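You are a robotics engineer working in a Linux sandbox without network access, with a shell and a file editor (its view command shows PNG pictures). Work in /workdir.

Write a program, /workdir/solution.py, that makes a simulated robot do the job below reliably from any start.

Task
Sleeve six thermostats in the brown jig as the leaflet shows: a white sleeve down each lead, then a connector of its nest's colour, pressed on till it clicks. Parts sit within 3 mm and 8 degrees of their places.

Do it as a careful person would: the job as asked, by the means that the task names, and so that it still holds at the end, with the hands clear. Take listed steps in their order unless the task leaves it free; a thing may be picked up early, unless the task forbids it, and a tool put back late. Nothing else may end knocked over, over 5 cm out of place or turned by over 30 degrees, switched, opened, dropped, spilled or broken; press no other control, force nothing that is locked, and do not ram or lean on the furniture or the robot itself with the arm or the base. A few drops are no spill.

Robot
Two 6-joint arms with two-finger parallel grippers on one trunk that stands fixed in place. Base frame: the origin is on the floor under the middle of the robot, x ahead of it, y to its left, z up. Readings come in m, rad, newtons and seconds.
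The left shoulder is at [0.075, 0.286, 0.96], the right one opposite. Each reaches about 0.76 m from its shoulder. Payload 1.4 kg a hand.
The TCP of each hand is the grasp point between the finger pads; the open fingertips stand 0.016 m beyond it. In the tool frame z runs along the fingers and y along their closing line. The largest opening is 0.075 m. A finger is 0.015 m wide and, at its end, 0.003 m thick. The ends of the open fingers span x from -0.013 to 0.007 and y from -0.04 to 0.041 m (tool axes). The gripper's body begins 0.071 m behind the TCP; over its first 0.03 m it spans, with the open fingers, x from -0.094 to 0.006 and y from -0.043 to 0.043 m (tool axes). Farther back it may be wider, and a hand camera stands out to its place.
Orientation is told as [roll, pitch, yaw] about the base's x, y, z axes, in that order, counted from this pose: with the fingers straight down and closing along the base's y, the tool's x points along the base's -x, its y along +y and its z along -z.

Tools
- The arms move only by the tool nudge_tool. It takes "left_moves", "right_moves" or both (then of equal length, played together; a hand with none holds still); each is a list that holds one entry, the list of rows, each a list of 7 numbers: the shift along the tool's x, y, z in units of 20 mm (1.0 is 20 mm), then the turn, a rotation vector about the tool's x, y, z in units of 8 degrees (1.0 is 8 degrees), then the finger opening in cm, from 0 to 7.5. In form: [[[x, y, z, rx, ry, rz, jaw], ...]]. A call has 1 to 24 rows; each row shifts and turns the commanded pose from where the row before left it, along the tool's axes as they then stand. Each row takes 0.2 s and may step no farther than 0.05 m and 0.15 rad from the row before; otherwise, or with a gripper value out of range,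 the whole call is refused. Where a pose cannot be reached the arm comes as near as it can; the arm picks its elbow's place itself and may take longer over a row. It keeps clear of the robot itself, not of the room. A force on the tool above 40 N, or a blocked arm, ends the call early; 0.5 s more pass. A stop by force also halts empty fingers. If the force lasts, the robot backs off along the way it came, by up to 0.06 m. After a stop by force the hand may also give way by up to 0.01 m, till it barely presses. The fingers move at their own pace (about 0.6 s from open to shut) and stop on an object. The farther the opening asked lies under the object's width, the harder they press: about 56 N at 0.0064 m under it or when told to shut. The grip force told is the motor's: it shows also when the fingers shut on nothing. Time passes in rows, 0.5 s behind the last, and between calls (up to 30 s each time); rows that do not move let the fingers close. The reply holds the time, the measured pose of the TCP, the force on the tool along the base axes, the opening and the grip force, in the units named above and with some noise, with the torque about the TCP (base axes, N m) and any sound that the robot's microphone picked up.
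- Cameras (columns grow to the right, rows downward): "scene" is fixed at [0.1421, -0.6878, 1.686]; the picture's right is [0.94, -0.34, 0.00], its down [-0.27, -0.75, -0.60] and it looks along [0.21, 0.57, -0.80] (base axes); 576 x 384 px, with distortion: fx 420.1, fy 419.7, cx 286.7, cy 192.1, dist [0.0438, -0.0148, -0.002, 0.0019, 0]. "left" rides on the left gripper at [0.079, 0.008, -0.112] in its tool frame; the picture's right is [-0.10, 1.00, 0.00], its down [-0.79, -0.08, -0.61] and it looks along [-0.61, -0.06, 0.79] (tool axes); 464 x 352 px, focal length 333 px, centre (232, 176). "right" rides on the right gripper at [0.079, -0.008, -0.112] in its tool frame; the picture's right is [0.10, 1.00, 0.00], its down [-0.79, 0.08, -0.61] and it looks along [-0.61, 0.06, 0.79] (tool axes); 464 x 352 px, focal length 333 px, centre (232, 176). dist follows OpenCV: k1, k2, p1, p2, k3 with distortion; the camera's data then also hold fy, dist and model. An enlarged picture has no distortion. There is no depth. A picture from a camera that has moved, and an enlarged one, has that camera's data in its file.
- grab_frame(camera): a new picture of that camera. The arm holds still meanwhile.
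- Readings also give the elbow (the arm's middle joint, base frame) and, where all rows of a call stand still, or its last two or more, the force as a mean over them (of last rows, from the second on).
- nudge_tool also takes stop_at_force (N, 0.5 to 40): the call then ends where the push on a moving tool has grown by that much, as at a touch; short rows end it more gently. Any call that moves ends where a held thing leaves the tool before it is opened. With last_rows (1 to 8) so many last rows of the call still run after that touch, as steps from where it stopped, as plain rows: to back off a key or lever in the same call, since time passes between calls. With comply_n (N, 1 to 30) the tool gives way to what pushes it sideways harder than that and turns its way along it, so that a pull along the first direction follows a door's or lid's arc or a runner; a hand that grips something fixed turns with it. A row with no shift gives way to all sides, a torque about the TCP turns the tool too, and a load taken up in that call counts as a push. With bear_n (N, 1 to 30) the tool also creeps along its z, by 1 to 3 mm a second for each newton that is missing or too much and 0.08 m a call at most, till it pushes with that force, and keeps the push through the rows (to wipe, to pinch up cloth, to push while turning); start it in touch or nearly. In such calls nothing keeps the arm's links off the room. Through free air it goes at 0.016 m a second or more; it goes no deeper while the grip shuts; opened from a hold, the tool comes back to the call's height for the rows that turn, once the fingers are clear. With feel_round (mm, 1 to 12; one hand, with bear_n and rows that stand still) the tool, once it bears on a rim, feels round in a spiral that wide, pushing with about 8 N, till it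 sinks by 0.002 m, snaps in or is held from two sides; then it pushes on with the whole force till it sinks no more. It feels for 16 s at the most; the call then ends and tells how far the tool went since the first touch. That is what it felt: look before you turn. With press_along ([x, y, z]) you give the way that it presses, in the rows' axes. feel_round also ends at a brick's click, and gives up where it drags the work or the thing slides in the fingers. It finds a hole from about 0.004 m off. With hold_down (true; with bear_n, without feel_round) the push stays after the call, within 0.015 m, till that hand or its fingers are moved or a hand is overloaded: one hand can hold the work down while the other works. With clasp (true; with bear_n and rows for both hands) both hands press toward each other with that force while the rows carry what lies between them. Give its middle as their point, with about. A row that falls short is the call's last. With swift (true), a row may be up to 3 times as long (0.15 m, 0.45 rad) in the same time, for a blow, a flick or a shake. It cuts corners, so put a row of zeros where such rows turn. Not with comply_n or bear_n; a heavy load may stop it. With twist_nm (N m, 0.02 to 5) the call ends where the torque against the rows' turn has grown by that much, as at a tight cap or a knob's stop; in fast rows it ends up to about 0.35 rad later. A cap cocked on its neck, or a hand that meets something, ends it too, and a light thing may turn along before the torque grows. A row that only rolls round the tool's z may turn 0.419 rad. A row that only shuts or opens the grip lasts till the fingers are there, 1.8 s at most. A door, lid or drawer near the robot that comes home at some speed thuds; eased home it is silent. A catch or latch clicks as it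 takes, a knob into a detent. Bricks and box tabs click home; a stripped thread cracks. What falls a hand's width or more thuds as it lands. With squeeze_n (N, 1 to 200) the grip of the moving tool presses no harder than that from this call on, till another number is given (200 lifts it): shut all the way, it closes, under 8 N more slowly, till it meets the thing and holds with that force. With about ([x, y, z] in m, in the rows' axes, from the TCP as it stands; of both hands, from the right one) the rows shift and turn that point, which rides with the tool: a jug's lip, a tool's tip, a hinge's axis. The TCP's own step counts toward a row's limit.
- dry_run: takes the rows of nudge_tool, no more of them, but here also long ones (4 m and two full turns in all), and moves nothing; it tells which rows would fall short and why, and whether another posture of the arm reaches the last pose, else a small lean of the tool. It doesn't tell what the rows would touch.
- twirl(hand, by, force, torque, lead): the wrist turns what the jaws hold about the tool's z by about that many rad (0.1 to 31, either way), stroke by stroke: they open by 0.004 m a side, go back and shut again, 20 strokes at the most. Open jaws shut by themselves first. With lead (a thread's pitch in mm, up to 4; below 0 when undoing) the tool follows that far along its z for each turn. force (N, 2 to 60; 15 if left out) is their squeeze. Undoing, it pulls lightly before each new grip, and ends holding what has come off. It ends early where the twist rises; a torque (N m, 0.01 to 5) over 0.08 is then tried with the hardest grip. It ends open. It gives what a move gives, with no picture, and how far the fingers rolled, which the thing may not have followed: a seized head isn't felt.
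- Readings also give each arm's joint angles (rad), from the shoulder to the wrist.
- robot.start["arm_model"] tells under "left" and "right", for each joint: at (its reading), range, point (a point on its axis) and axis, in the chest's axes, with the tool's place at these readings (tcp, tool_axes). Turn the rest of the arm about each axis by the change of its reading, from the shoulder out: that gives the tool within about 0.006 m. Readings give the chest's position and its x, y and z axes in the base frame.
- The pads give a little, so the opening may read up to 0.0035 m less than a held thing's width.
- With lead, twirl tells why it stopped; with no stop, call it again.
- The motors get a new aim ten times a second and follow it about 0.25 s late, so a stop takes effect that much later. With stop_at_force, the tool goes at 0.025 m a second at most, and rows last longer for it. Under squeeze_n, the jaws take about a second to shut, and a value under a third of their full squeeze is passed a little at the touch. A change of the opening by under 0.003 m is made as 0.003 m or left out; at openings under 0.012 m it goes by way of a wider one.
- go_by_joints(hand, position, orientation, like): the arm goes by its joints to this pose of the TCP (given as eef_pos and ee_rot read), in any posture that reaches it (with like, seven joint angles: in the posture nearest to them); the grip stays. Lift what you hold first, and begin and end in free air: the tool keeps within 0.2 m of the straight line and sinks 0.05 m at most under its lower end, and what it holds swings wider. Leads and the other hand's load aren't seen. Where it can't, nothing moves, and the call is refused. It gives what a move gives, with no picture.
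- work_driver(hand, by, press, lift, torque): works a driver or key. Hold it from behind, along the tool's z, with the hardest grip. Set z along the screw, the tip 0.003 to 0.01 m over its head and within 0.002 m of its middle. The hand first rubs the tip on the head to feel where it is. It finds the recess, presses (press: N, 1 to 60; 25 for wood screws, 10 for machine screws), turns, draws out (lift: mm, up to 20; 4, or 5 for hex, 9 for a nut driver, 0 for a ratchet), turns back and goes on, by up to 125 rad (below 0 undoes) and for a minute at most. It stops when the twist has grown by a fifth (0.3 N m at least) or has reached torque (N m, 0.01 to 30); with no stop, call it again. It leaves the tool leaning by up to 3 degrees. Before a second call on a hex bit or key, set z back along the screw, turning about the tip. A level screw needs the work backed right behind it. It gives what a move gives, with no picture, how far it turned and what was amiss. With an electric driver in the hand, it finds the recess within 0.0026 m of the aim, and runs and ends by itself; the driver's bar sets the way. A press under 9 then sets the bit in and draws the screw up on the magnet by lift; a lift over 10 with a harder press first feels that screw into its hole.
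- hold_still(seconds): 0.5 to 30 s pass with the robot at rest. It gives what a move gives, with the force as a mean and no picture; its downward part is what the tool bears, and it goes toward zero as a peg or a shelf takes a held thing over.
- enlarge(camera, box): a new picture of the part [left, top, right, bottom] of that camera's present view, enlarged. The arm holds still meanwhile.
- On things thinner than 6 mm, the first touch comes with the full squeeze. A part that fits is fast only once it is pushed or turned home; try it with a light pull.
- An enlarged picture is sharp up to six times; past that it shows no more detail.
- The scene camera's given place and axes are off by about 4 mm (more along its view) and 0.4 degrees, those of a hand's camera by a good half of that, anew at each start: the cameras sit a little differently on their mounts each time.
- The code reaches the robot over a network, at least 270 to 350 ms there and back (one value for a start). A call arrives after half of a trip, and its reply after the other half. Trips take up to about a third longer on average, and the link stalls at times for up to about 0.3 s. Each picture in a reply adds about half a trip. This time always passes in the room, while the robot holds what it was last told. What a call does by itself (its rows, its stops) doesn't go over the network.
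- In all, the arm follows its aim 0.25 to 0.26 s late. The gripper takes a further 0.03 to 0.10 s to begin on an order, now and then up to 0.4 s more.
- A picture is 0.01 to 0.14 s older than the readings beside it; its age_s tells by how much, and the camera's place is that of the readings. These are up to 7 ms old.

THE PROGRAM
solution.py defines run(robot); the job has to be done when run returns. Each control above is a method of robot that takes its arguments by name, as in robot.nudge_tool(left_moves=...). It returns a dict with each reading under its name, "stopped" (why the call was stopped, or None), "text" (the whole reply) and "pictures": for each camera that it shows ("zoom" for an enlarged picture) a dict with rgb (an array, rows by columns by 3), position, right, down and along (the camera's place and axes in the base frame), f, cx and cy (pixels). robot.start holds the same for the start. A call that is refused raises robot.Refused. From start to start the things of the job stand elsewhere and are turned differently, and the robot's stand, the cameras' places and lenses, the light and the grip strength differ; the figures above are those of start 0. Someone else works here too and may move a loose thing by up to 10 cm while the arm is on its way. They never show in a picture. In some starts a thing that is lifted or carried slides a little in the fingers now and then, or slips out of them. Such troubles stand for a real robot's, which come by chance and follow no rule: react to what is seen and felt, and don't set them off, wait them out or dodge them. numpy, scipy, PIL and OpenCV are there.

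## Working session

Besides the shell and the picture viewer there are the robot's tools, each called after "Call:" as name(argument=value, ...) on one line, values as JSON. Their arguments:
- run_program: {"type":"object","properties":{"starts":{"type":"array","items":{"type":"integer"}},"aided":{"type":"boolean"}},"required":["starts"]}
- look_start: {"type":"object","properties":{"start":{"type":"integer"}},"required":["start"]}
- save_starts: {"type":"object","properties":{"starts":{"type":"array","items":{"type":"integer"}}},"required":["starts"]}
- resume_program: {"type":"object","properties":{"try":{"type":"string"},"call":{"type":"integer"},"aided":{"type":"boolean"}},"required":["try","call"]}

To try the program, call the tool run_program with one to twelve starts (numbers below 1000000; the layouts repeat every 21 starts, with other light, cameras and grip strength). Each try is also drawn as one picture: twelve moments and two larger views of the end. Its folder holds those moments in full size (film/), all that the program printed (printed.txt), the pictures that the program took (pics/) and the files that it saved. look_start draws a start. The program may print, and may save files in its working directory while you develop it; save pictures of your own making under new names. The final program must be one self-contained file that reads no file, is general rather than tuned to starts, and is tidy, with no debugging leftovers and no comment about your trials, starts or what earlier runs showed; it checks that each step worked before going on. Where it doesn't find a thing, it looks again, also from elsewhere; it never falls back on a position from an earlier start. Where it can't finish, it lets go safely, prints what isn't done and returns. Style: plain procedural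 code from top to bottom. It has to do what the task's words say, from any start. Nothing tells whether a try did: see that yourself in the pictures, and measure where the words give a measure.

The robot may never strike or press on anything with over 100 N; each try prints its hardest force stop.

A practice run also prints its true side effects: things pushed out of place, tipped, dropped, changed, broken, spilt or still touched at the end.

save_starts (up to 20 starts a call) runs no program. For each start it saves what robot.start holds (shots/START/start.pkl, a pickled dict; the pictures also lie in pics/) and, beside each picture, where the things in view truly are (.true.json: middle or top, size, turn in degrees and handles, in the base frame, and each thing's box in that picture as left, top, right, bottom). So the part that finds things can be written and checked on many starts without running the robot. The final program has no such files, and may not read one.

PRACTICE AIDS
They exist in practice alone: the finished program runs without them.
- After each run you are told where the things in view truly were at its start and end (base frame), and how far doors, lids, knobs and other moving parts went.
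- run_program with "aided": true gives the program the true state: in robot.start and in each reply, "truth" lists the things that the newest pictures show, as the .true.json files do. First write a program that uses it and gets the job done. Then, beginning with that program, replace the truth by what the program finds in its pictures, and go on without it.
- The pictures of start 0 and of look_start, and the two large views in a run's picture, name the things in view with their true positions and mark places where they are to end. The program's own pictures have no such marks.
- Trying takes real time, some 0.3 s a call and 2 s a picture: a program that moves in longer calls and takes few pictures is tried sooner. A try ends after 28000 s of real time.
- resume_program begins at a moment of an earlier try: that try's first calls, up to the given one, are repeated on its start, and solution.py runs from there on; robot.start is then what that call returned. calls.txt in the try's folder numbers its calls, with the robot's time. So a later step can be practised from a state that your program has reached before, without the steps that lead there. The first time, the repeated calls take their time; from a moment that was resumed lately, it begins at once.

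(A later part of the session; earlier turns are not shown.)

View /workdir/pics/a.png

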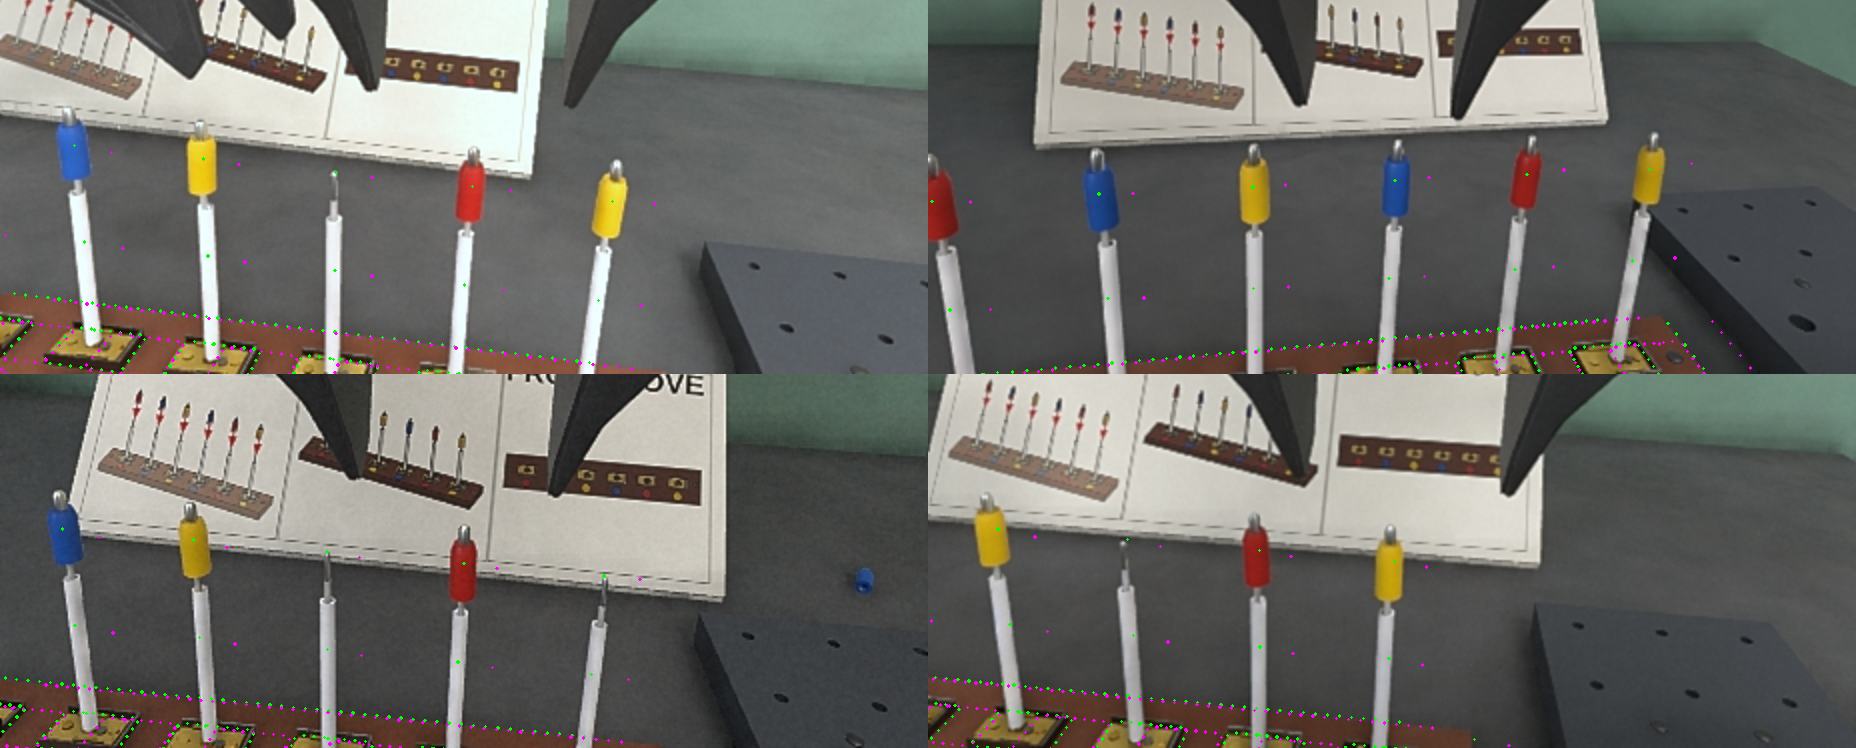

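```bash
cd /workdir && ls && wc -l src/*.py && cat src/50_bench.py
```

```text
a1.py
a2.py
a3.py
a4.py
a5.py
a6.py
b1.py
b2.py
base.py
build.py
c1.py
c2.py
c3.py
c4.py
c5.py
c6.py
c7.py
c8.py
cam.py
core.py
dv.py
e1.py
e2.py
e3.py
e4.py
e5.py
e50.py
e6.py
e60.py
e61.py
e62.py
e63.py
e64.py
e65.py
e7.py
e8.py
e9.py
ed.py
ev.sh
feat.npy
gh.py
gh2.py
kin.py
layouts.pkl
lg.sh
lib0.py
lr.sh
mk.sh
mk_layouts.py
mk_out.txt
mock.py
mock_all.txt
mock_extra.py
mocklog
mont.py
ms.py
o1.txt
o2.txt
p1.py
p2.py
p3.py
pics
runs
sh.py
shots
solution.py
solution_dev040.py
solution_dev045.py
solution_dev048.py
solution_dev050.py
solution_dev052.py
src
src_bak1
src_bak10
src_bak2
src_bak3
src_bak4
src_bak5
src_bak6
src_bak7
src_bak8
src_bak9
start0
t1.py
t10.py
t11.py
t12.py
t13.py
t2.py
t20.py
t21.py
t22.pkl
t22.py
t23.py
t24.pkl
t24.py
t25.py
t26.py
t27.py
t28.py
t29.py
t3.py
t30.py
t31.py
t32.py
t33.py
t34.py
t4.py
t40.py
t41.py
t42.py
t43.py
t44.py
t45.py
t46.py
t47.py
t48.py
t5.py
t50.py
t51.py
t52.py
t52_048.pkl
t52_050.pkl
t53.py
t54.py
t55.py
t56.py
t57.py
t58.py
t59.py
t6.py
t60.py
t61.py
t62.py
t63.py
t7.py
t8.py
t9.py
tr.py
tt.sh
x0.py
x1.py
x10.py
x5.py
x6.py
x7.py
x8.py
x9.py
    38 src/00_head.py
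    61 src/10_geom.py
    74 src/20_kin.py
   129 src/25_room.py
   258 src/30_move.py
   178 src/40_see.py
   176 src/50_bench.py
   237 src/60_parts.py
   360 src/62_survey.py
   206 src/63_strays.py
   428 src/65_plan.py
   244 src/70_handle.py
   383 src/75_fit.py
   106 src/80_start.py
   252 src/90_job.py
  3130 total


# ---------------------------------------------------------------- the jig, the holder and the leaflet

# The jig's frame lies in its top, amid the nests; y runs along the row, the coloured dots lie at -x.
DOTS = np.array([(-21 * MM, y, 0) for y in NEST_Y])
JIG_EDGES = np.vstack([edge_box((-32 * MM, 24 * MM), (-156 * MM, 156 * MM), 0, (8, 50))]
                      + [edge_box((-9.6 * MM, 9.6 * MM), (y - 15.6 * MM, y + 15.6 * MM), 0, (5, 7)) for y in NEST_Y]
                      + [edge_ring(middle, 7 * MM, 16) for middle in DOTS])
HOLDER_EDGES = np.vstack([edge_box((-84 * MM, 84 * MM), (-62 * MM, 62 * MM), 0, (24, 18))]
                         + [edge_ring(middle, 5.3 * MM, 12) for middle in HOLDER_HOLES])
LEAFLET_SIZE, LEAFLET_LEAN = (0.421, 0.304), 29.5 * DEG


def grid(xs, ys, z=0.0):
    return np.stack(np.broadcast_arrays(np.asarray(xs)[:, None], np.asarray(ys)[None], z), -1)


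def level_frame(x, height):
    return np.array([x[0], x[1], height]), yawed(x[2])


def jig_score(view, pixels_of):
    """How well the picture shows the jig where pixels_of puts the points of the jig's frame."""
    def mean(name, points):
        return sample(view[name] * view["free"], pixels_of(points.reshape(-1, 3))).mean(-1)

    ys = np.linspace(-150, 150, 26) * MM
    score = mean("brown", grid(np.array([-8, 12, 20]) * MM, ys))
    score = score - mean("brown", grid(np.array([-44, 36]) * MM, ys))
    score = score - 0.3 * mean("brown", grid(np.array([-20, 0, 20]) * MM, np.array([-172, 172]) * MM))
    for middle, colour in zip(DOTS, world["colours"]):
        spot = middle + grid(np.array([-3, 3]) * MM, np.array([-3, 3]) * MM)
        score = score + (mean(colour, spot) if colour else sum(mean(name, spot) for name in COLOURS)) / 4
    return score


def find_jig(view):
    """Place and heading of the jig, sought all over the bench in front of the robot, or None."""
    xs, ys = np.arange(0.1, 0.9, 0.004), np.arange(-0.8, 0.8, 0.004)
    brown = sample(view["brown"] * view["free"], project(view, grid(xs, ys, JIG_TOP)))
    square = grid(np.arange(-50, 51) * 0.004, np.arange(-50, 51) * 0.004)
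    guesses = []
    for angle in np.arange(0, 180, 3) * DEG:
        across, along = np.abs(square @ yawed(angle))[..., :2].transpose(2, 0, 1)
        inside = (across < 0.028) & (along < 0.156)
        around = (across < 0.05) & (along < 0.19) & ~inside
        match = cv2.filter2D(brown, -1, (inside / inside.sum() - around / around.sum()).astype(np.float32),
                             borderType=cv2.BORDER_CONSTANT)
        i, j = np.unravel_index(match.argmax(), match.shape)
        guesses.append((match[i, j], xs[i], ys[j], angle))
    quality, x, y, angle = max(guesses)
    if quality < 0.25:
        return None
    near = np.array([(*(np.array([x, y, 0]) + yawed(a) @ [u, v, 0])[:2], a) for a in angle + np.array([-2, 0, 2, 178, 180, 182]) * DEG
                     for u in np.arange(-12, 13, 3) * MM for v in np.arange(-72, 73, 3) * MM])
    origins = np.c_[near[:, :2], np.full(len(near), JIG_TOP)]
    score = jig_score(view, lambda points: project(view, origins[:, None] + points @ yawed(near[:, 2]).transpose(0, 2, 1)))
    return near[score.argmax()] if score.max() > 0.9 else None


def fit_level(view, edges, x, height, reaches):
    x, _, miss = fit_edges(view, lambda y: project(view, placed(level_frame(y, height), edges)), x,
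                           (0.01, 0.01, 0.05), reaches)
    return x, np.mean(miss < 1.2)


def note_dots(view):
    """Add what a picture shows of the jig's dots to what is known of their colours. Seen from close by, a colour that goes
    on beyond a dot's rim may be that of a connector on it, and counts for little."""
    def shares_at(radius):
        spots = project(view, placed(world["jig"], DOTS[:, None] + edge_ring((0, 0, 0), radius, 24)[:, 0]))
        return np.array([sample(view[name] * view["free"], spots).mean(1) for name in COLOURS]).T

    spills = ramp(shares_at(9.5 * MM), 0.04, 0.12) if view["arm"] else 0
    world["dots"] += shares_at(5 * MM) * (1 - 0.9 * spills)
    world["colours"] = [COLOURS[shares.argmax()] if shares.max() > 0.3 else None for shares in world["dots"]]


def find_holder(view):
    """Place and heading of the holder, found by its six white sleeves, or None."""
    size = 2 * int(8 * MM * pixels_per_metre(view, world["jig"][0])) + 3
    pale = cv2.GaussianBlur(view["rgb"].min(2), (0, 0), 0.8)
    ridge = cv2.dilate(ramp(cv2.morphologyEx(pale, cv2.MORPH_TOPHAT, np.ones((size, size), np.uint8)), 25, 80),
                       np.ones((3, 3), np.uint8))
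    xs, ys = np.arange(-0.2, 0.25, 0.002), np.arange(-0.55, 0.55, 0.002)
    feet = placed(world["jig"], grid(xs, ys, HOLDER_TOP - JIG_TOP))
    standing = np.mean([sample(ridge, project(view, feet + h * UP)) for h in np.arange(4, 50, 5) * MM], 0)
    standing -= 0.5 * np.mean([sample(ridge, project(view, feet + h * UP)) for h in np.array([-12, -7, 57, 62]) * MM], 0)
    match = np.mean([ndimage.shift(standing, -offset[:2] / 0.002, order=1) for offset in HOLDER_SLEEVES], 0)
    if match.max() < 0.45:
        return None
    return np.r_[feet[np.unravel_index(match.argmax(), match.shape)][:2], heading(world["jig"][1][:, 0])]


def leaflet_edges(inset):
    """The rim of the leaflet, in a level frame amid its lower edge."""
    width, height = LEAFLET_SIZE[0] / 2 - inset, (inset, LEAFLET_SIZE[1] - inset)
    return edge_box(height, (-width, width), 0, (20, 20)) @ turn([0, LEAFLET_LEAN - 90 * DEG, 0]).T


def find_leaflet(view):
    """Place and heading of the leaflet that stands behind the jig, or None."""
    bench = np.median(sample(view["grey"], project(view, placed(world["jig"], edge_box((-0.06, 0.06), (-0.1, 0.2), -0.014, (9, 9))))))
    paper = cv2.GaussianBlur(ramp(view["rgb"].min(2) / bench, 1.4, 1.9), (0, 0), 1)
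    x, y, angle = combinations(np.arange(0.08, 0.35, 0.01), np.arange(-0.3, 0.31, 0.015), np.arange(-24, 25, 4) * DEG)
    origins = placed(world["jig"], np.c_[x, y, np.full(len(x), TABLE - JIG_TOP)])
    axes = world["jig"][1] @ yawed(angle)
    inner, outer = (project(view, origins[:, None] + leaflet_edges(inset)[:, 0] @ axes.transpose(0, 2, 1)) for inset in (0.01, -0.01))
    score = ((sample(paper, inner) - sample(paper, outer)) * in_picture(view, outer)).mean(1)
    best = score.argmax()
    if score[best] < 0.25:
        return None
    return fit_level(view, leaflet_edges(0), np.r_[origins[best, :2], heading(axes[best, :, 0])], TABLE, (5, 3, 2))[0]


def moved_camera(view, x):
    return dict(view, pose=(view["pose"][0] + x[:3], turn(x[3:]) @ view["pose"][1]))


def locate_camera(view, doubt=1.5 * DEG):
    """Correct a hand picture's camera pose by the jig in it. Tells whether that worked."""
    pixels = view["f"] * doubt
    reach = np.arange(-1, 1.01, min(0.25, view["f"] / 110 / pixels)) * pixels
    shifts = grid(reach, reach)[..., :2].reshape(-1, 1, 2)
    guesses = []
    for roll in np.arange(-(doubt // (2 * DEG)), doubt // (2 * DEG) + 1) * 2 * DEG:
        rolled = moved_camera(view, np.r_[0, 0, 0, roll * view["pose"][1][:, 2]])
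        score = jig_score(view, lambda points: project(rolled, placed(world["jig"], points)) + shifts)
        score -= 0.02 * norm(shifts[:, 0]) / pixels
        swing = np.cross(rays(rolled, view["centre"] + shifts[score.argmax(), 0]), rolled["pose"][1][:, 2])
        guesses.append((score.max(), roll, turn_of(turn(swing) @ turn(roll * view["pose"][1][:, 2]))))
    score, _, spin = max(guesses)
    x = np.r_[0, 0, 0, spin if score > 0.3 else np.zeros(3)]
    edges = placed(world["jig"], JIG_EDGES)
    edges = edges[in_picture(view, project(moved_camera(view, x), edges[:, 0]), -20)]
    if len(edges) < 40:
        return False
    scale = view["f"] / 333
    x, information, miss = fit_edges(view, lambda y: project(moved_camera(view, y), edges), x, np.r_[[0.01] * 3, [doubt] * 3],
                                     (8 * scale, 5 * scale, 3 * scale, 2 + scale / 2, 2))
    hits = np.sum(miss < 0.8 + 0.2 * scale)
    view["fit"] = (hits, np.sum(~np.isnan(miss)), x) #dbg
    if hits < 40 or hits < 0.5 * np.sum(~np.isnan(miss)):
        return False
    view["pose"], view["located"] = moved_camera(view, x)["pose"], True
    learn_errors(view["arm"], view["reading"], tool_of(view["arm"], view["pose"], view["arm"]["shift"]), information)
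    return True


def calibrate_camera(arm):
    """Find how the camera sits on its mount, from the open fingertips against the light wall."""
    view = look(arm, tool_pose(arm)[0], 1.7)
    tool = true_pose(arm, view["reading"])
    tips = placed(tool, [(6 * MM, s * (arm["opening"] / 2 + 1.9 * MM), 15.7 * MM) for s in (-1, 1)])
    grey = cv2.GaussianBlur(view["grey"], (0, 0), 0.7)
    seen = []
    for u, v in project(view, tips).astype(int):
        left, top = max(u - 36, 0), max(v - 40, 0)
        patch = cv2.resize(grey[top:v + 50, left:u + 36], None, fx=4, fy=4, interpolation=cv2.INTER_CUBIC)
        wall, finger = np.median(patch[:40]), np.percentile(patch, 5)
        labels = ndimage.label(patch < (wall + finger) / 2)[0]
        rows, columns = np.nonzero(labels == np.bincount(labels[-1], minlength=2)[1:].argmax() + 1)
        if wall < 1.6 * finger + 15 or len(rows) < 2000 or rows.min() < 8:
            return False
        end = rows < rows.min() + 10
        seen.append((np.array([columns[end].mean(), rows.min() - 0.5]) - 1.5) / 4 + (left, top))
    shift = np.zeros(3)
    for _ in range(3):
        miss, slopes = jacobian(lambda x: (project(view, tips - tool[1] @ x) - seen).ravel(), shift)
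        shift -= np.linalg.lstsq(slopes, miss, rcond=None)[0]
    log("mount", arm["side"], shift / MM, miss) #dbg
    if norm(shift) > 14 * MM or norm(miss) > 4:
        return False
    arm["shift"] = arm["shift"] + shift
    return True
```

```bash
cd /workdir && cat t63.py && cat dv.py && cat build.py && cat ed.py && cat mk.sh
```

```text
exec(open('/workdir/dv.py').read())
ims=[]
for r,n in (('052_start6300',348),('052_start6311',349),('052_start6313',313),('052_start6317',372)):
    v=load(r,n);E=placed(world['jig'],JIG_EDGES)[:,0]
    tips=np.array([lead_tip(i)+h*MM*UP for i in range(6) for h in (0,-40,-80)])
    a=project(v,np.vstack([E,tips]));p0=v['pose']
    locate_camera(v,2*DEG)
    print(v['fit'][:2],v['fit'][2][:3]/MM,v['fit'][2][3:]/DEG)
    ims.append(draw(v,pts=[(a,(0,255,0)),(np.vstack([E,tips]),(255,0,255))],scale=2,flip=True).crop((0,330,928,704)))
sheet(ims,2)
exec(open('/workdir/core.py').read())
from PIL import Image,ImageDraw
np.set_printoptions(linewidth=250,suppress=True,precision=2)
def load(run,n):
    d=pickle.load(open(f'/workdir/runs/{run}/v{n:03d}.pkl','rb'));world.update(d['world'])
    if d['arm']:
        a=d['arm'];a['sightings']=[];arms[a['side']]=a;v=hand_view(a,d['picture'])
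    else:v=new_view(d['picture'],world['white'],world['scene'])
    v['n']=n;v['clock']=d['clock']
    return v
def draw(v,pts=(),lines=(),scale=2,flip=False,gain=1.0,text=None):
    im=Image.fromarray(np.clip(v['rgb']*gain,0,255).astype(np.uint8));im=im.resize((int(im.width*scale),int(im.height*scale)),Image.BICUBIC);d=ImageDraw.Draw(im)
    for P,c in pts:
        P=np.asarray(P);px=project(v,P) if P.shape[-1]==3 else P
        for u,w in (px.reshape(-1,2)+0.5)*scale-0.5:d.ellipse([u-1.2,w-1.2,u+1.2,w+1.2],fill=c)
    for P,c in lines:
        P=np.asarray(P);px=project(v,P) if P.shape[-1]==3 else P
        d.line([tuple(q) for q in (px+0.5)*scale-0.5],fill=c)
    if flip:im=im.rotate(180)
    ImageDraw.Draw(im).text((3,3),str(text if text is not None else v.get('n','')),fill=(255,255,0))
    return im
def sheet(ims,cols=2,out='/workdir/pics/a.png'):
    w=max(i.width for i in ims);h=max(i.height for i in ims);W=Image.new('RGB',(w*min(cols,len(ims)),h*-(-len(ims)//cols)))
    for k,i in enumerate(ims):W.paste(i,(k%cols*w,k//cols*h))
    W.save(out)
import sys,glob,re
final='final' in sys.argv
extra=[a for a in sys.argv[1:] if a.endswith('.py')]
files=sorted(glob.glob('/workdir/src/*.py'))
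txt=''.join(open(f).read() for f in files)
if final: txt=''.join(l for l in txt.splitlines(True) if not l.rstrip().endswith('#dbg'))
open('/workdir/core.py','w').write(txt)
for e in extra: txt+='\n\n'+open(e).read()
if 'core' not in sys.argv: open('/workdir/solution.py','w').write(txt)
compile(txt,'solution.py','exec')
def sub(f,a,b,n=1):
    f='/workdir/src/'+f;t=open(f).read();assert t.count(a)>=1,(f,a)
    assert n==0 or t.count(a)==1,('ambiguous',f,a)
    open(f,'w').write(t.replace(a,b))
def cut(f,name,new):
    import re
    f='/workdir/src/'+f;t=open(f).read();m=re.search(r'^def '+name+r'\(.*?(?=^\n\n\S|\Z)',t,re.S|re.M);assert m,name
    open(f,'w').write(t[:m.start()]+new.strip('\n')+'\n'+t[m.end():] if new else t[:m.start()]+t[m.end()+2:])
#!/bin/bash
# mk.sh layouts...
cd /workdir; python3 build.py core; echo "$@" | tr ' ' '\n' | xargs -P2 -n1 python3 mock.py 2>&1 | sort -n | cut -c1-${W:-260}
```

```bash
cd /workdir && cat src/00_head.py src/10_geom.py src/20_kin.py src/25_room.py src/30_move.py
```

```text
"""Sleeve six thermostats in the brown jig.

The thermostats go into the nests, then a sleeve down each lead, then a connector of the
nest's colour onto each lead. Lengths are in metres. Places are told in a frame that is
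tied to the jig as the scene camera sees it; the arms' readings are corrected to that frame.
"""
import pickle, time, traceback #dbg
import cv2
import numpy as np
from scipy import ndimage
from scipy.spatial.transform import Rotation

MM = 0.001
DEG = np.pi / 180
UP = np.array([0.0, 0.0, 1.0])
TOOL_DOWN = np.diag([-1.0, 1.0, -1.0])
SIDES = ("right", "left")
COLOURS = ("red", "yellow", "blue")
KINDS = ("thermostat", "sleeve", "connector")

TABLE = 0.74
JIG_TOP = TABLE + 14 * MM
NEST_FLOOR = TABLE + 9 * MM
HOLDER_TOP = TABLE + 20 * MM
HOLE_DEPTH = 16 * MM
NEST_Y = (2.5 - np.arange(6)) * 48 * MM
HOLDER_SLEEVES = np.array([(x, y, 0) for x in (22, 66) for y in (42, 0, -42)]) * MM
HOLDER_HOLES = np.array([(x, y, 0) for x in (-24, -66) for y in (42, 0, -42)]) * MM

# What is known of the room and of the two arms; filled in by run.
world = {}
arms = {}


class Trouble(Exception):
    """A step did not work out and may be tried anew."""
def log(*a): #dbg
    print("%6.1f" % world.get("clock", 0), *[np.round(x, 2) if isinstance(x, (float, np.ndarray)) else x for x in a], flush=True) #dbg


# ---------------------------------------------------------------- geometry

def norm(v):
    return np.linalg.norm(v, axis=-1)


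def unit(v):
    return v / np.maximum(norm(v), 1e-12)[..., None]


def dot(a, b):
    return np.sum(a * b, axis=-1)


def flat(v):
    return v * np.array([1.0, 1.0, 0.0])


def turn(vector):
    return Rotation.from_rotvec(vector).as_matrix()


def turn_of(matrix):
    return Rotation.from_matrix(matrix).as_rotvec()


def yawed(angle):
    return turn(np.multiply.outer(angle, UP))


def heading(v):
    return np.arctan2(v[..., 1], v[..., 0])


def wrap(angle):
    return (angle + np.pi) % (2 * np.pi) - np.pi


def tool_axes(yaw, pitch):
    """Tool axes with the fingers leaning by pitch from straight down toward the heading yaw."""
    return yawed(yaw) @ turn(np.multiply.outer(pitch, [0.0, -1.0, 0.0])) @ TOOL_DOWN


def placed(frame, points):
    """Points of a frame (origin, axes) in the coordinates that the frame is told in."""
    return frame[0] + np.asarray(points) @ frame[1].T


def local(frame, points):
    return (np.asarray(points) - frame[0]) @ frame[1]


def jacobian(function, x, step=1e-5):
    value = function(x)
    return value, np.stack([(function(x + e) - value) / step for e in np.eye(len(x)) * step], -1)


def combinations(*choices):
    return [values.ravel() for values in np.meshgrid(*choices, indexing="ij")]


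# ---------------------------------------------------------------- kinematics

def new_arm(side, start):
    model = start["arm_model"][side]
    moving = [0, 1, 3, 4, 5, 6]
    chest = np.array(start["chest position"])
    points = np.array(model["point"])[moving] + chest
    axes = unit(np.array(model["axis"])[moving])
    tcp = np.array(model["tcp"]) + chest
    frame = Rotation.from_matrix(np.array(model["tool_axes"]).T).as_matrix()
    wrist = points[4] + axes[4] * dot(points[5] - points[4], axes[4])
    arm = dict(side=side, base=flat(points[0]) + UP * points[1][2], wrist=frame.T @ (wrist - tcp),
               links=(norm(flat(points[1] - points[0])), norm(points[2] - points[1]),
                      norm(points[3] - points[2]), norm(wrist - points[3])),
               jaw=0.075, load=None, errors=np.zeros(len(ERROR_SPREAD)), sightings=[], slack=0.0, parked=0, parking=False,
               hemmed_in=0, shift=np.zeros(3), white=np.ones(3))
    across = np.cross(UP, unit(flat(wrist - arm["base"])))
    senses = np.sign(dot(axes, np.array([UP, across, across, across, np.cross(wrist - points[3], across), frame[:, 2]])))
    limits = (np.array(model["range"])[moving] - np.array(model["at"])[moving][:, None]) * senses[:, None]
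    arm["limits"] = np.sort(limits + posture(arm, tcp, frame)[0][:, None], axis=1)
    # With the hand turned square to the arm, two joints line up and the wrist swings wildly.
    arm["limits"][4] = arm["limits"][4].clip(-80 * DEG, 80 * DEG)
    # Swung inward beyond the square, the hand is boxed in by the pole between the arms.
    inward = -np.sign(arm["base"][1])
    arm["limits"][0] = inward * np.minimum(inward * arm["limits"][0], 100 * DEG)
    camera = start["pictures"][side]
    lens = frame.T @ np.stack([camera["right"], camera["down"], camera["along"]], 1)
    arm["mount"] = (local((tcp, frame), camera["position"]), Rotation.from_matrix(lens).as_matrix())
    return arm


def posture(arm, p, axes):
    """Joint angles for tool poses, how far each is beyond the arm's length, and where the joints lie."""
    reach, upper, fore, link = arm["links"]
    wrist = p + axes @ arm["wrist"]
    out = unit(flat(wrist - arm["base"]))
    across = np.cross(UP, out)
    z = axes[..., 2]
    ahead = unit(z - dot(z, across)[..., None] * across)
    knuckle = wrist - link * ahead
    shoulder = arm["base"] + reach * out
    u, v = dot(knuckle - shoulder, out), (knuckle - shoulder)[..., 2]
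    bend = np.arccos(np.clip((u * u + v * v - upper ** 2 - fore ** 2) / (2 * upper * fore), -1, 1))
    lift = np.arctan2(u, v) - np.arctan2(fore * np.sin(bend), upper + fore * np.cos(bend))
    pitch = np.arctan2(dot(ahead, out), ahead[..., 2]) % (2 * np.pi) - lift - bend
    pivot = np.cross(ahead, across)
    roll = np.arctan2(dot(np.cross(axes[..., 0], pivot), z), -dot(pivot, axes[..., 0]))
    angles = np.stack([heading(out), lift, bend, pitch, np.arcsin(np.clip(dot(z, across), -1, 1)), roll], -1)
    elbow = shoulder + upper * (np.sin(lift)[..., None] * out + np.cos(lift)[..., None] * UP)
    joints = dict(shoulder=shoulder, elbow=elbow, knuckle=knuckle, wrist=wrist, across=across, pivot=pivot)
    return angles, np.hypot(u, v) - upper - fore, joints


def pose_at(arm, angles):
    reach, upper, fore, link = arm["links"]
    swing, lift, bend, pitch, side, roll = angles
    out = np.array([np.cos(swing), np.sin(swing), 0.0])
    across = np.cross(UP, out)
    along = [np.sin(a) * out + np.cos(a) * UP for a in np.cumsum([lift, bend, pitch])]
    z = np.cos(side) * along[2] + np.sin(side) * across
    x = turn(z * roll) @ np.cross(across, along[2])
    axes = np.stack([x, np.cross(z, x), z], 1)
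    wrist = arm["base"] + reach * out + upper * along[0] + fore * along[1] + link * along[2]
    return wrist - axes @ arm["wrist"], axes


def joint_room(arm, p, axes):
    """Angle that is left to the nearest joint stop in true poses; below zero out of reach."""
    angles, beyond, _ = posture(arm, p - arm["errors"][FOOT_SHIFT], axes)
    angles = angles - arm["errors"][JOINT_OFFSETS]
    room = np.minimum(angles - arm["limits"][:, 0], arm["limits"][:, 1] - angles).min(-1)
    return np.minimum(room, -beyond * 12)


# ---------------------------------------------------------------- keeping clear

# The robot itself keeps the links of one arm this much farther from the other arm than their size asks.
LINK_MARGIN = 0.03
PARKING_SWINGS = (0.9, 1.6)


def parked_pose(arm, swing):
    return pose_at(arm, [np.sign(arm["base"][1]) * swing, -0.5, 1.9, 1.2, 0, 0])


def finger_balls(opening):
    """Balls (x, y, z, radius) that fill the two fingers, in the tool's frame; ever more amply toward their roots."""
    balls = []
    for z, ample in ((14.5, 1), (11, 1), (6, 1.05), (0, 1.15), (-7, 1.3), (-15, 1.4), (-24, 1.45), (-34, 1.45), (-46, 1.45), (-60, 1.4)):
        thick = 2.7 + 0.23 * (16 - z)
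        back = -6 - 1.1 * (16 - z) + 0.7 * thick
        for x in np.linspace(7 - thick / 2, back, int((7 - back) / max(thick, 4.5)) + 2):
            balls += [(x, s * (opening / MM + thick) / 2, z, ample * thick / 2) for s in (-1, 1)]
    return np.array(balls) * MM


def hand_balls(arm):
    balls = [(x, y, -86, 19) for x in (-8, -32, -56, -80) for y in (-32, -11, 11, 32)]
    balls += [(-44, 0, z, 34) for z in (-115, -145, -175)]
    beside = arm["mount"][0][1] / MM
    balls += [(x, beside, -124, 9) for x in (0, 11, 22, 33, 44, 55, 66)] + [(85, beside, -121, 21)]
    return np.array(balls) * MM


def arm_balls(arm, p, axes):
    """Middles and radii of the balls that fill the hand and the links, for several poses."""
    hand = hand_balls(arm)
    joints = posture(arm, p, axes)[2]
    links = [joints["wrist"] + 0.05 * joints["pivot"], joints["wrist"]]
    links += [joints["knuckle"] + t * (joints["elbow"] - joints["knuckle"]) for t in (0, 0.25, 0.5, 0.75, 1)]
    links += [(joints["elbow"] + joints["shoulder"]) / 2]
    middles = np.concatenate([p[:, None] + hand[:, :3] @ axes.transpose(0, 2, 1), np.stack(links, 1)], 1)
    return middles, np.r_[hand[:, 3], np.array([50, 38, 48, 42, 42, 42, 55, 45]) * MM]


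def box_gap(points, frame, low, high):
    inside = local(frame, points)
    out = np.maximum(np.array(low) - inside, inside - np.array(high))
    return norm(np.maximum(out, 0)) + np.minimum(out.max(-1), 0)


def rod_gap(points, a, b, radius):
    t = np.clip((points - a) @ (b - a) / max(dot(b - a, b - a), 1e-12), 0, 1)
    return norm(points - a - t[..., None] * (b - a)) - radius


def parts_gap(points, spare):
    """Distance from points to the parts on the bench, but for those to be spared."""
    gap, low = np.full(points.shape[:-1], np.inf), points[..., 2] < TABLE + 0.2
    some, least = points[low], gap[low]
    for part in world["parts"]:
        if not part.get("held") and not any(part is other for other in spare):
            if len(some) and norm(flat(some - part["frame"][0])).min() < 0.15:
                for rod in rods_of(part):
                    least = np.minimum(least, rod_gap(some, *rod))
    gap[low] = least
    return gap


def room_gap(points, spare=()):
    """The same for the bench and all that stands on it."""
    gap = np.minimum(points[..., 2] - TABLE, parts_gap(points, spare))
    for box in world["boxes"]:
        gap = np.minimum(gap, box_gap(points, *box))
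    return gap


def clearance(arm, p, axes, opening, spare=(), alone=False):
    """Free room round the fingers with their load, and round the rest of the arm, for several poses.

    With alone, the other arm is taken to be parked.
    """
    p, axes = np.reshape(p, (-1, 3)), np.reshape(axes, (-1, 3, 3))
    fingers = finger_balls(opening)
    if arm["load"] is not None:
        fingers = np.vstack([fingers, arm["load"]])
    tips = p[:, None] + fingers[:, :3] @ axes.transpose(0, 2, 1)
    middles, radii = arm_balls(arm, p, axes)
    near = (room_gap(tips, spare) - fingers[:, 3]).min(1)
    far = (room_gap(middles, spare) - radii).min(1)
    # The robot keeps clear of its own body by its readings.
    as_read = middles - arm["errors"][FOOT_SHIFT]
    body = np.min([box_gap(as_read, *box) for box in ROBOT_BODY], 0) - radii - 3 * MM
    own = rod_gap(as_read[:, :-3], arm["base"] - 0.07 * UP, arm["base"], 0.055) - radii[:-3]
    shoulder, elbow = (posture(arm, p, axes)[2][name][:, None] for name in ("shoulder", "elbow"))
    for t in (0.3, 0.55, 0.8):
        hand = norm(middles[:, :-8] - shoulder - t * (elbow - shoulder)) - radii[:-8] - 0.04
        far = np.minimum(far, hand.min(1))
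    far = np.min([far, body.min(1), own.min(1)], 0)
    other = other_arm(arm)
    if not alone:
        return near, np.minimum(far, arms_gap(arm, p, axes, opening, other, tool_pose(other)) - 0.01)
    close = norm(flat(p - other["base"])) < 0.45
    if close.any():
        gap = arms_gap(arm, p[close], axes[close], opening, other, parked_pose(other, PARKING_SWINGS[-1]))
        far[close] = np.minimum(far[close], gap - 0.02)
    return near, far


def arms_gap(arm, p, axes, opening, other, other_pose):
    def balls(which, at, turned, jaw):
        middles, radii = arm_balls(which, at, turned)
        fingers = np.array([(x, s * (jaw / MM / 2 + 6), z, r) for s in (-1, 1)
                            for x, z, r in ((0, 4, 14), (-14, -22, 24), (-12, -52, 22), (-46, -46, 24), (-80, -62, 20))]) * MM
        tips = at[:, None] + fingers[:, :3] @ turned.transpose(0, 2, 1)
        radii[-6:] += LINK_MARGIN
        return np.concatenate([middles, tips], 1), np.r_[radii, fingers[:, 3]]

    mine, my_radii = balls(arm, np.reshape(p, (-1, 3)), np.reshape(axes, (-1, 3, 3)), opening)
    theirs, their_radii = balls(other, other_pose[0][None], other_pose[1][None], other["jaw"])
    return (norm(mine[:, :, None] - theirs[0]) - my_radii[:, None] - their_radii).min((1, 2))


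def lowest_point(arm, p, axes):
    p, axes = np.reshape(p, (-1, 3)), np.reshape(axes, (-1, 3, 3))
    balls = np.vstack([finger_balls(arm["jaw"]), hand_balls(arm)] + [arm["load"]] * (arm["load"] is not None))
    return (p[:, None, 2] + axes[:, 2] @ balls[:, :3].T - balls[:, 3]).min(1)


def other_arm(arm):
    return arms["left" if arm["side"] == "right" else "right"]


# ---------------------------------------------------------------- moving

# Spread of what makes the true hand differ from its reading: joint offsets, sag of the
# joints under the arm's weight, and the shift and tilt of the arm's foot.
ERROR_SPREAD = np.r_[np.full(6, 1.5 * DEG), np.full(4, 2.0 * DEG), np.full(3, 8 * MM), np.full(2, 0.3 * DEG)]
JOINT_OFFSETS, FOOT_SHIFT = slice(0, 6), slice(10, 13)
SWING_PLAY = 0.15 * DEG
CRUISE = TABLE + 0.135
PAD_GIVE = 3.5 * MM


def error_basis(arm, p, axes):
    """Shift and turn of the hand (6 rows) for each kind of error (columns)."""
    joints = posture(arm, p, axes)[2]
    across = joints["across"]
    hinges = [(UP, arm["base"]), (across, joints["shoulder"]), (across, joints["elbow"]), (across, joints["knuckle"]),
              (joints["pivot"], joints["wrist"]), (axes[:, 2], joints["wrist"])]
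    columns = [np.r_[np.cross(axis, p - at), axis] for axis, at in hinges]
    weight = joints["wrist"] + 0.05 * axes[:, 2]
    columns += [columns[i] * dot(np.cross(weight - hinges[i][1], -UP), hinges[i][0]) / lever
                for i, lever in ((1, 0.5), (2, 0.4), (3, 0.2), (4, 0.2))]
    columns += [np.r_[e, 0, 0, 0] for e in np.eye(3)]
    columns += [np.r_[np.cross(e, p - arm["base"]), e] for e in np.eye(3)[:2]]
    return np.array(columns).T


def pose_error(arm, p, axes):
    basis = error_basis(arm, p, axes)
    return basis @ arm["errors"] + basis[:, 0] * arm["slack"]


def follow_swing(arm, p, axes):
    """The arm trails its first motor by the play of the gear."""
    swing = heading(p + axes @ arm["wrist"] - arm["base"])
    arm["slack"] = np.clip(arm["slack"] - wrap(swing - arm.get("swing", swing)), -SWING_PLAY, SWING_PLAY)
    arm["swing"] = swing


def learn_errors(arm, reading, tool, information):
    """Fit the arm's errors to all the times that its camera saw where the hand truly was; the newest counts most."""
    basis = error_basis(arm, *reading)
    error = np.r_[tool[0] - reading[0], turn_of(tool[1] @ reading[1].T)] - basis[:, 0] * arm["slack"]
    to_camera = np.eye(6)
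    to_camera[:3, 3:] = np.cross(np.eye(3), tool[1] @ arm["mount"][0]).T
    doubt = np.linalg.inv(to_camera.T @ information @ to_camera + np.diag(np.repeat([400.0, 4.0], 3)))
    arm["sightings"] = arm["sightings"][-40:] + [(basis, error, doubt)]
    total, pull = np.diag(1 / ERROR_SPREAD ** 2), np.zeros(len(ERROR_SPREAD))
    for age, (basis, error, doubt) in enumerate(reversed(arm["sightings"])):
        weight = np.linalg.inv(doubt + np.diag(np.repeat([0.5 * MM, 0.15 * DEG], 3) ** 2) * (1 + age))
        total, pull = total + basis.T @ weight @ basis, pull + basis.T @ weight @ error
    arm["errors"] = np.linalg.solve(total, pull)


def true_pose(arm, reading):
    error = pose_error(arm, *reading)
    return reading[0] + error[:3], turn(error[3:]) @ reading[1]


def reading_for(arm, p, axes):
    error = pose_error(arm, p, axes)
    error = pose_error(arm, p - error[:3], turn(-error[3:]) @ axes)
    return p - error[:3], turn(-error[3:]) @ axes


def tool_pose(arm):
    return true_pose(arm, arm["reading"])


def take_readings(reply):
    world["clock"] = reply["clock"]
    for side, arm in arms.items():
        arm["reading"] = (np.array(reply[side + "_eef_pos"]),
                          Rotation.from_euler("xyz", reply[side + "_ee_rot"]).as_matrix() @ TOOL_DOWN)
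        follow_swing(arm, *arm["reading"])
        arm["opening"] = reply[side + "_opening"]
        arm["force"] = np.array(reply[side + "_contact_force"])


def play(arm, poses, rest=0, **options):
    """Send the commanded pose through these poses, told as readings. Returns the last reply."""
    rows = []
    for p, axes in poses:
        rows.append([*local(arm["aim"], p) / 0.02, *turn_of(arm["aim"][1].T @ axes) / (8 * DEG), arm["jaw"] * 100])
        arm["aim"] = (p, axes)
    for p, axes in poses[:-2]:
        follow_swing(arm, p, axes)
    rows += [[0, 0, 0, 0, 0, 0, arm["jaw"] * 100]] * rest
    for first in range(0, len(rows), 24):
        moves = {arm["side"] + "_moves": [np.array(rows[first:first + 24], float).tolist()]}
        try:
            reply = world["robot"].nudge_tool(**moves, **options)
        except world["robot"].Refused as refusal:
            arm["aim"] = arm["reading"]
            raise Trouble("a move was refused: %s" % refusal) from None
        take_readings(reply)
        if reply["stopped"]:
            log("STOPPED", arm["side"], reply["stopped"], arm["force"]) #dbg
            arm["aim"] = arm["reading"]
            break
    if arm["load"] is not None and (arm["opening"] < arm["width"] - PAD_GIVE or "left the tool" in reply["text"]):
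        arm["load"] = None
        raise Trouble("a part slipped out of the %s hand" % arm["side"])
    return reply


def straight(start, goal, pace=0.03, swing=0.12):
    spin = turn_of(goal[1] @ start[1].T)
    count = int(max(norm(goal[0] - start[0]) / pace, norm(spin) / swing)) + 1
    return [(start[0] + t * (goal[0] - start[0]), turn(t * spin) @ start[1]) for t in np.arange(1, count + 1) / count]


def by_joints(arm, start, goal):
    shift = arm["errors"][FOOT_SHIFT]
    first, last = (posture(arm, p - shift, axes)[0] for p, axes in (start, goal))
    count = 2
    while True:
        poses = [pose_at(arm, first + t * (last - first)) for t in np.linspace(0, 1, count + 1)]
        poses = [(p + shift, axes) for p, axes in poses]
        excess = max(max(norm(b[0] - a[0]) / 0.04, norm(turn_of(b[1] @ a[1].T)) / 0.14) for a, b in zip(poses, poses[1:]))
        if excess <= 1:
            return poses[1:]
        count = int(count * excess) + 1


def stacked(poses):
    return np.array([pose[0] for pose in poses]), np.array([pose[1] for pose in poses])


def way_up(arm, pose, height):
    """Poses from this one on till all of the hand is above the height: straight up, then drawn in, leant and turned if the
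    joints need that. None if the hand cannot get so high."""
    p, axes = pose
    out, least = unit(flat(p - arm["base"])), min(0.06, joint_room(arm, p, axes) - 0.001)
    for twists in ([0], [-30, -15, -7, 7, 15, 30]):
        choices = np.array(combinations(np.arange(0, 0.21, 0.02), np.arange(-30, 41, 10) * DEG, np.array(twists) * DEG))
        pulls, leans, twists = choices[:, np.argsort((1, 0.1, 0.1) @ abs(choices), kind="stable")]
        turned = turn(np.outer(leans, np.cross(out, UP))) @ turn(np.outer(twists, UP)) @ axes
        points = p - np.outer(pulls, out)
        points[:, 2] += np.maximum(height - lowest_point(arm, points, turned), 0)
        good = np.flatnonzero(joint_room(arm, points, turned) > least)
        if len(good):
            upright = straight(pose, (flat(p) + points[good[0], 2] * UP, axes), 0.02)
            poses = [pose] + upright[:np.cumprod(joint_room(arm, *stacked(upright)) > least).sum()]
            return poses + straight(poses[-1], (points[good[0]], turned[good[0]]), 0.02)
    return None


def way_is_free(arm, poses, tight):
    """The way must keep its distance, less of it if tight; it may be about as close to things as its two ends are."""
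    p, axes = stacked(poses)
    p, axes = np.vstack([p, (p[1:] + p[:-1]) / 2]), np.vstack([axes, axes[1:]])
    ends = [0, len(poses) - 1]
    room = joint_room(arm, p, axes)
    if room.min() < min(0.02, room[ends].min() - (0.03 if tight else 0.001)):
        return False
    wanted, slack = ((1 * MM, 3 * MM), 4 * MM) if tight else ((6 * MM, 10 * MM), 1 * MM)
    return all(gaps.min() > min(least, gaps[ends].min() - slack) for gaps, least in zip(clearance(arm, p, axes, arm["jaw"]), wanted))


def find_way(arm, goal, tight=False):
    """The legs of a free way, each its poses and how exactly it has to end; None if there is no such way.

    The rise is a leg of its own: rows count from the command, and a hand that bears on something is bent away from that.
    """
    start = tool_pose(arm)
    if norm(goal[0] - start[0]) < 0.07 and norm(turn_of(goal[1] @ start[1].T)) < 0.5:
        if way_is_free(arm, [start] + straight(start, goal, 0.01), False):
            return [(straight(start, goal), 10 * MM)]
    swings = [posture(arm, *pose)[0][0] for pose in (start, goal)]
    tucked = [[], [pose_at(arm, [np.mean(swings), 0.1, 1.5, 1.0, 0, 0])],
              [pose_at(arm, [swing, -0.4, 1.8, 1.0, 0, 0]) for swing in swings]]
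    for between in tucked:
        for height in CRUISE + np.array([15, 40, 0, 100]) * MM:
            up, down = way_up(arm, start, height), way_up(arm, goal, height)
            if up is None or down is None:
                continue
            stops = [up[-1]] + between + [down[-1]]
            middle = sum((by_joints(arm, a, b) for a, b in zip(stops, stops[1:])), [])
            high = lowest_point(arm, *stacked(middle)).min() > min(height - 12 * MM, CRUISE + 3 * MM)
            if high and way_is_free(arm, up + middle + down[::-1], tight):
                rises, sinks = (int(norm(way[-1][0] - way[0][0]) > 5 * MM) for way in (up, down))
                return [(up[1:], 12 * MM)] * rises + [(middle, (4 if sinks else 10) * MM)] + [(down[-2::-1], 4 * MM)] * sinks
    return None


def follow(arm, poses, within):
    """Go through poses and come to rest near the last one."""
    start, goal = tool_pose(arm), poses[-1]
    for _ in range(4):
        arm["aim"] = arm["reading"]
        readings = [arm["aim"]]
        for pose in poses:
            readings += straight(readings[-1], reading_for(arm, *pose), 0.048, 0.148)
        reply = play(arm, readings[1:-1] + straight(readings[-2], readings[-1], 0.008, 0.05), 1)
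        if reply["stopped"]:
            raise Trouble("the %s arm was stopped on its way" % arm["side"])
        here, poses, barred = tool_pose(arm), [goal], "robot's body" in reply["text"]
        if norm(goal[0] - here[0]) < within and norm(turn_of(goal[1] @ here[1].T)) < 2 * DEG:
            return
        if barred and norm(goal[0] - here[0]) > 0.03:
            break
    log("off goal", arm["side"], (goal[0] - here[0]) / MM, turn_of(goal[1] @ here[1].T) / DEG) #dbg
    if norm(goal[0] - here[0]) > 2 * within:
        if barred and norm(here[0] - start[0]) < 0.03:
            # A hand that is caught at the robot's own body gets free by moving away from it.
            arm["aim"] = arm["reading"]
            step(arm, 12 * MM * unit(flat(here[0] - arm["base"])), rest=1)
        raise Trouble("the %s arm did not get to its goal" % arm["side"])


def travel(arm, p, axes):
    """Take the hand to a pose through free air, over the top of the things on the bench."""
    other = other_arm(arm)
    may_yield = not arm["parking"] and other["load"] is None
    for swing in [None] + [swing for swing in PARKING_SWINGS if may_yield and swing > other["parked"]]:
        if swing:
            park(other, swing)
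        last_try = not may_yield or other["parked"] >= PARKING_SWINGS[-1]
        if arms_gap(arm, p, axes, arm["jaw"], other, tool_pose(other))[0] > (0.012 if last_try else 0.025):
            legs = find_way(arm, (p, axes)) or (last_try or other["parked"]) and find_way(arm, (p, axes), True)
            if legs:
                arm.update(parked=0, hemmed_in=0)
                for leg in legs:
                    follow(arm, *leg)
                return
    arm["hemmed_in"] += 1
    here = tool_pose(arm)
    if arm["hemmed_in"] > 1 and lowest_point(arm, *here)[0] < CRUISE - 0.01:
        # A hand that time after time finds no way out goes up as it came down, however close that is.
        follow(arm, (way_up(arm, here, CRUISE) or [here, (here[0] + 0.03 * UP, here[1])])[1:], 10 * MM)
    raise Trouble("no free way for the %s arm" % arm["side"])


def park(arm, swing=PARKING_SWINGS[0]):
    """Fold the arm up to its own side, out of the way of the other one and of the scene camera."""
    if arm["parked"] == swing:
        return
    arm["parking"] = True
    try:
        travel(arm, *parked_pose(arm, swing))
    finally:
        arm["parking"] = False
    arm["parked"] = swing


def step(arm, shift=np.zeros(3), spin=np.zeros(3), about=None, pace=0.01, rest=0, **options):
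    """Shift the commanded pose, and turn it about a point."""
    p, axes = arm["aim"]
    lever = np.zeros(3) if about is None else tool_pose(arm)[0] - about
    goal = (p + shift + turn(spin) @ lever - lever, turn(spin) @ axes)
    return play(arm, straight(arm["aim"], goal, pace), rest, **options)


def set_jaw(arm, opening, **options):
    arm["jaw"] = opening
    return play(arm, [], 1, **options)
```

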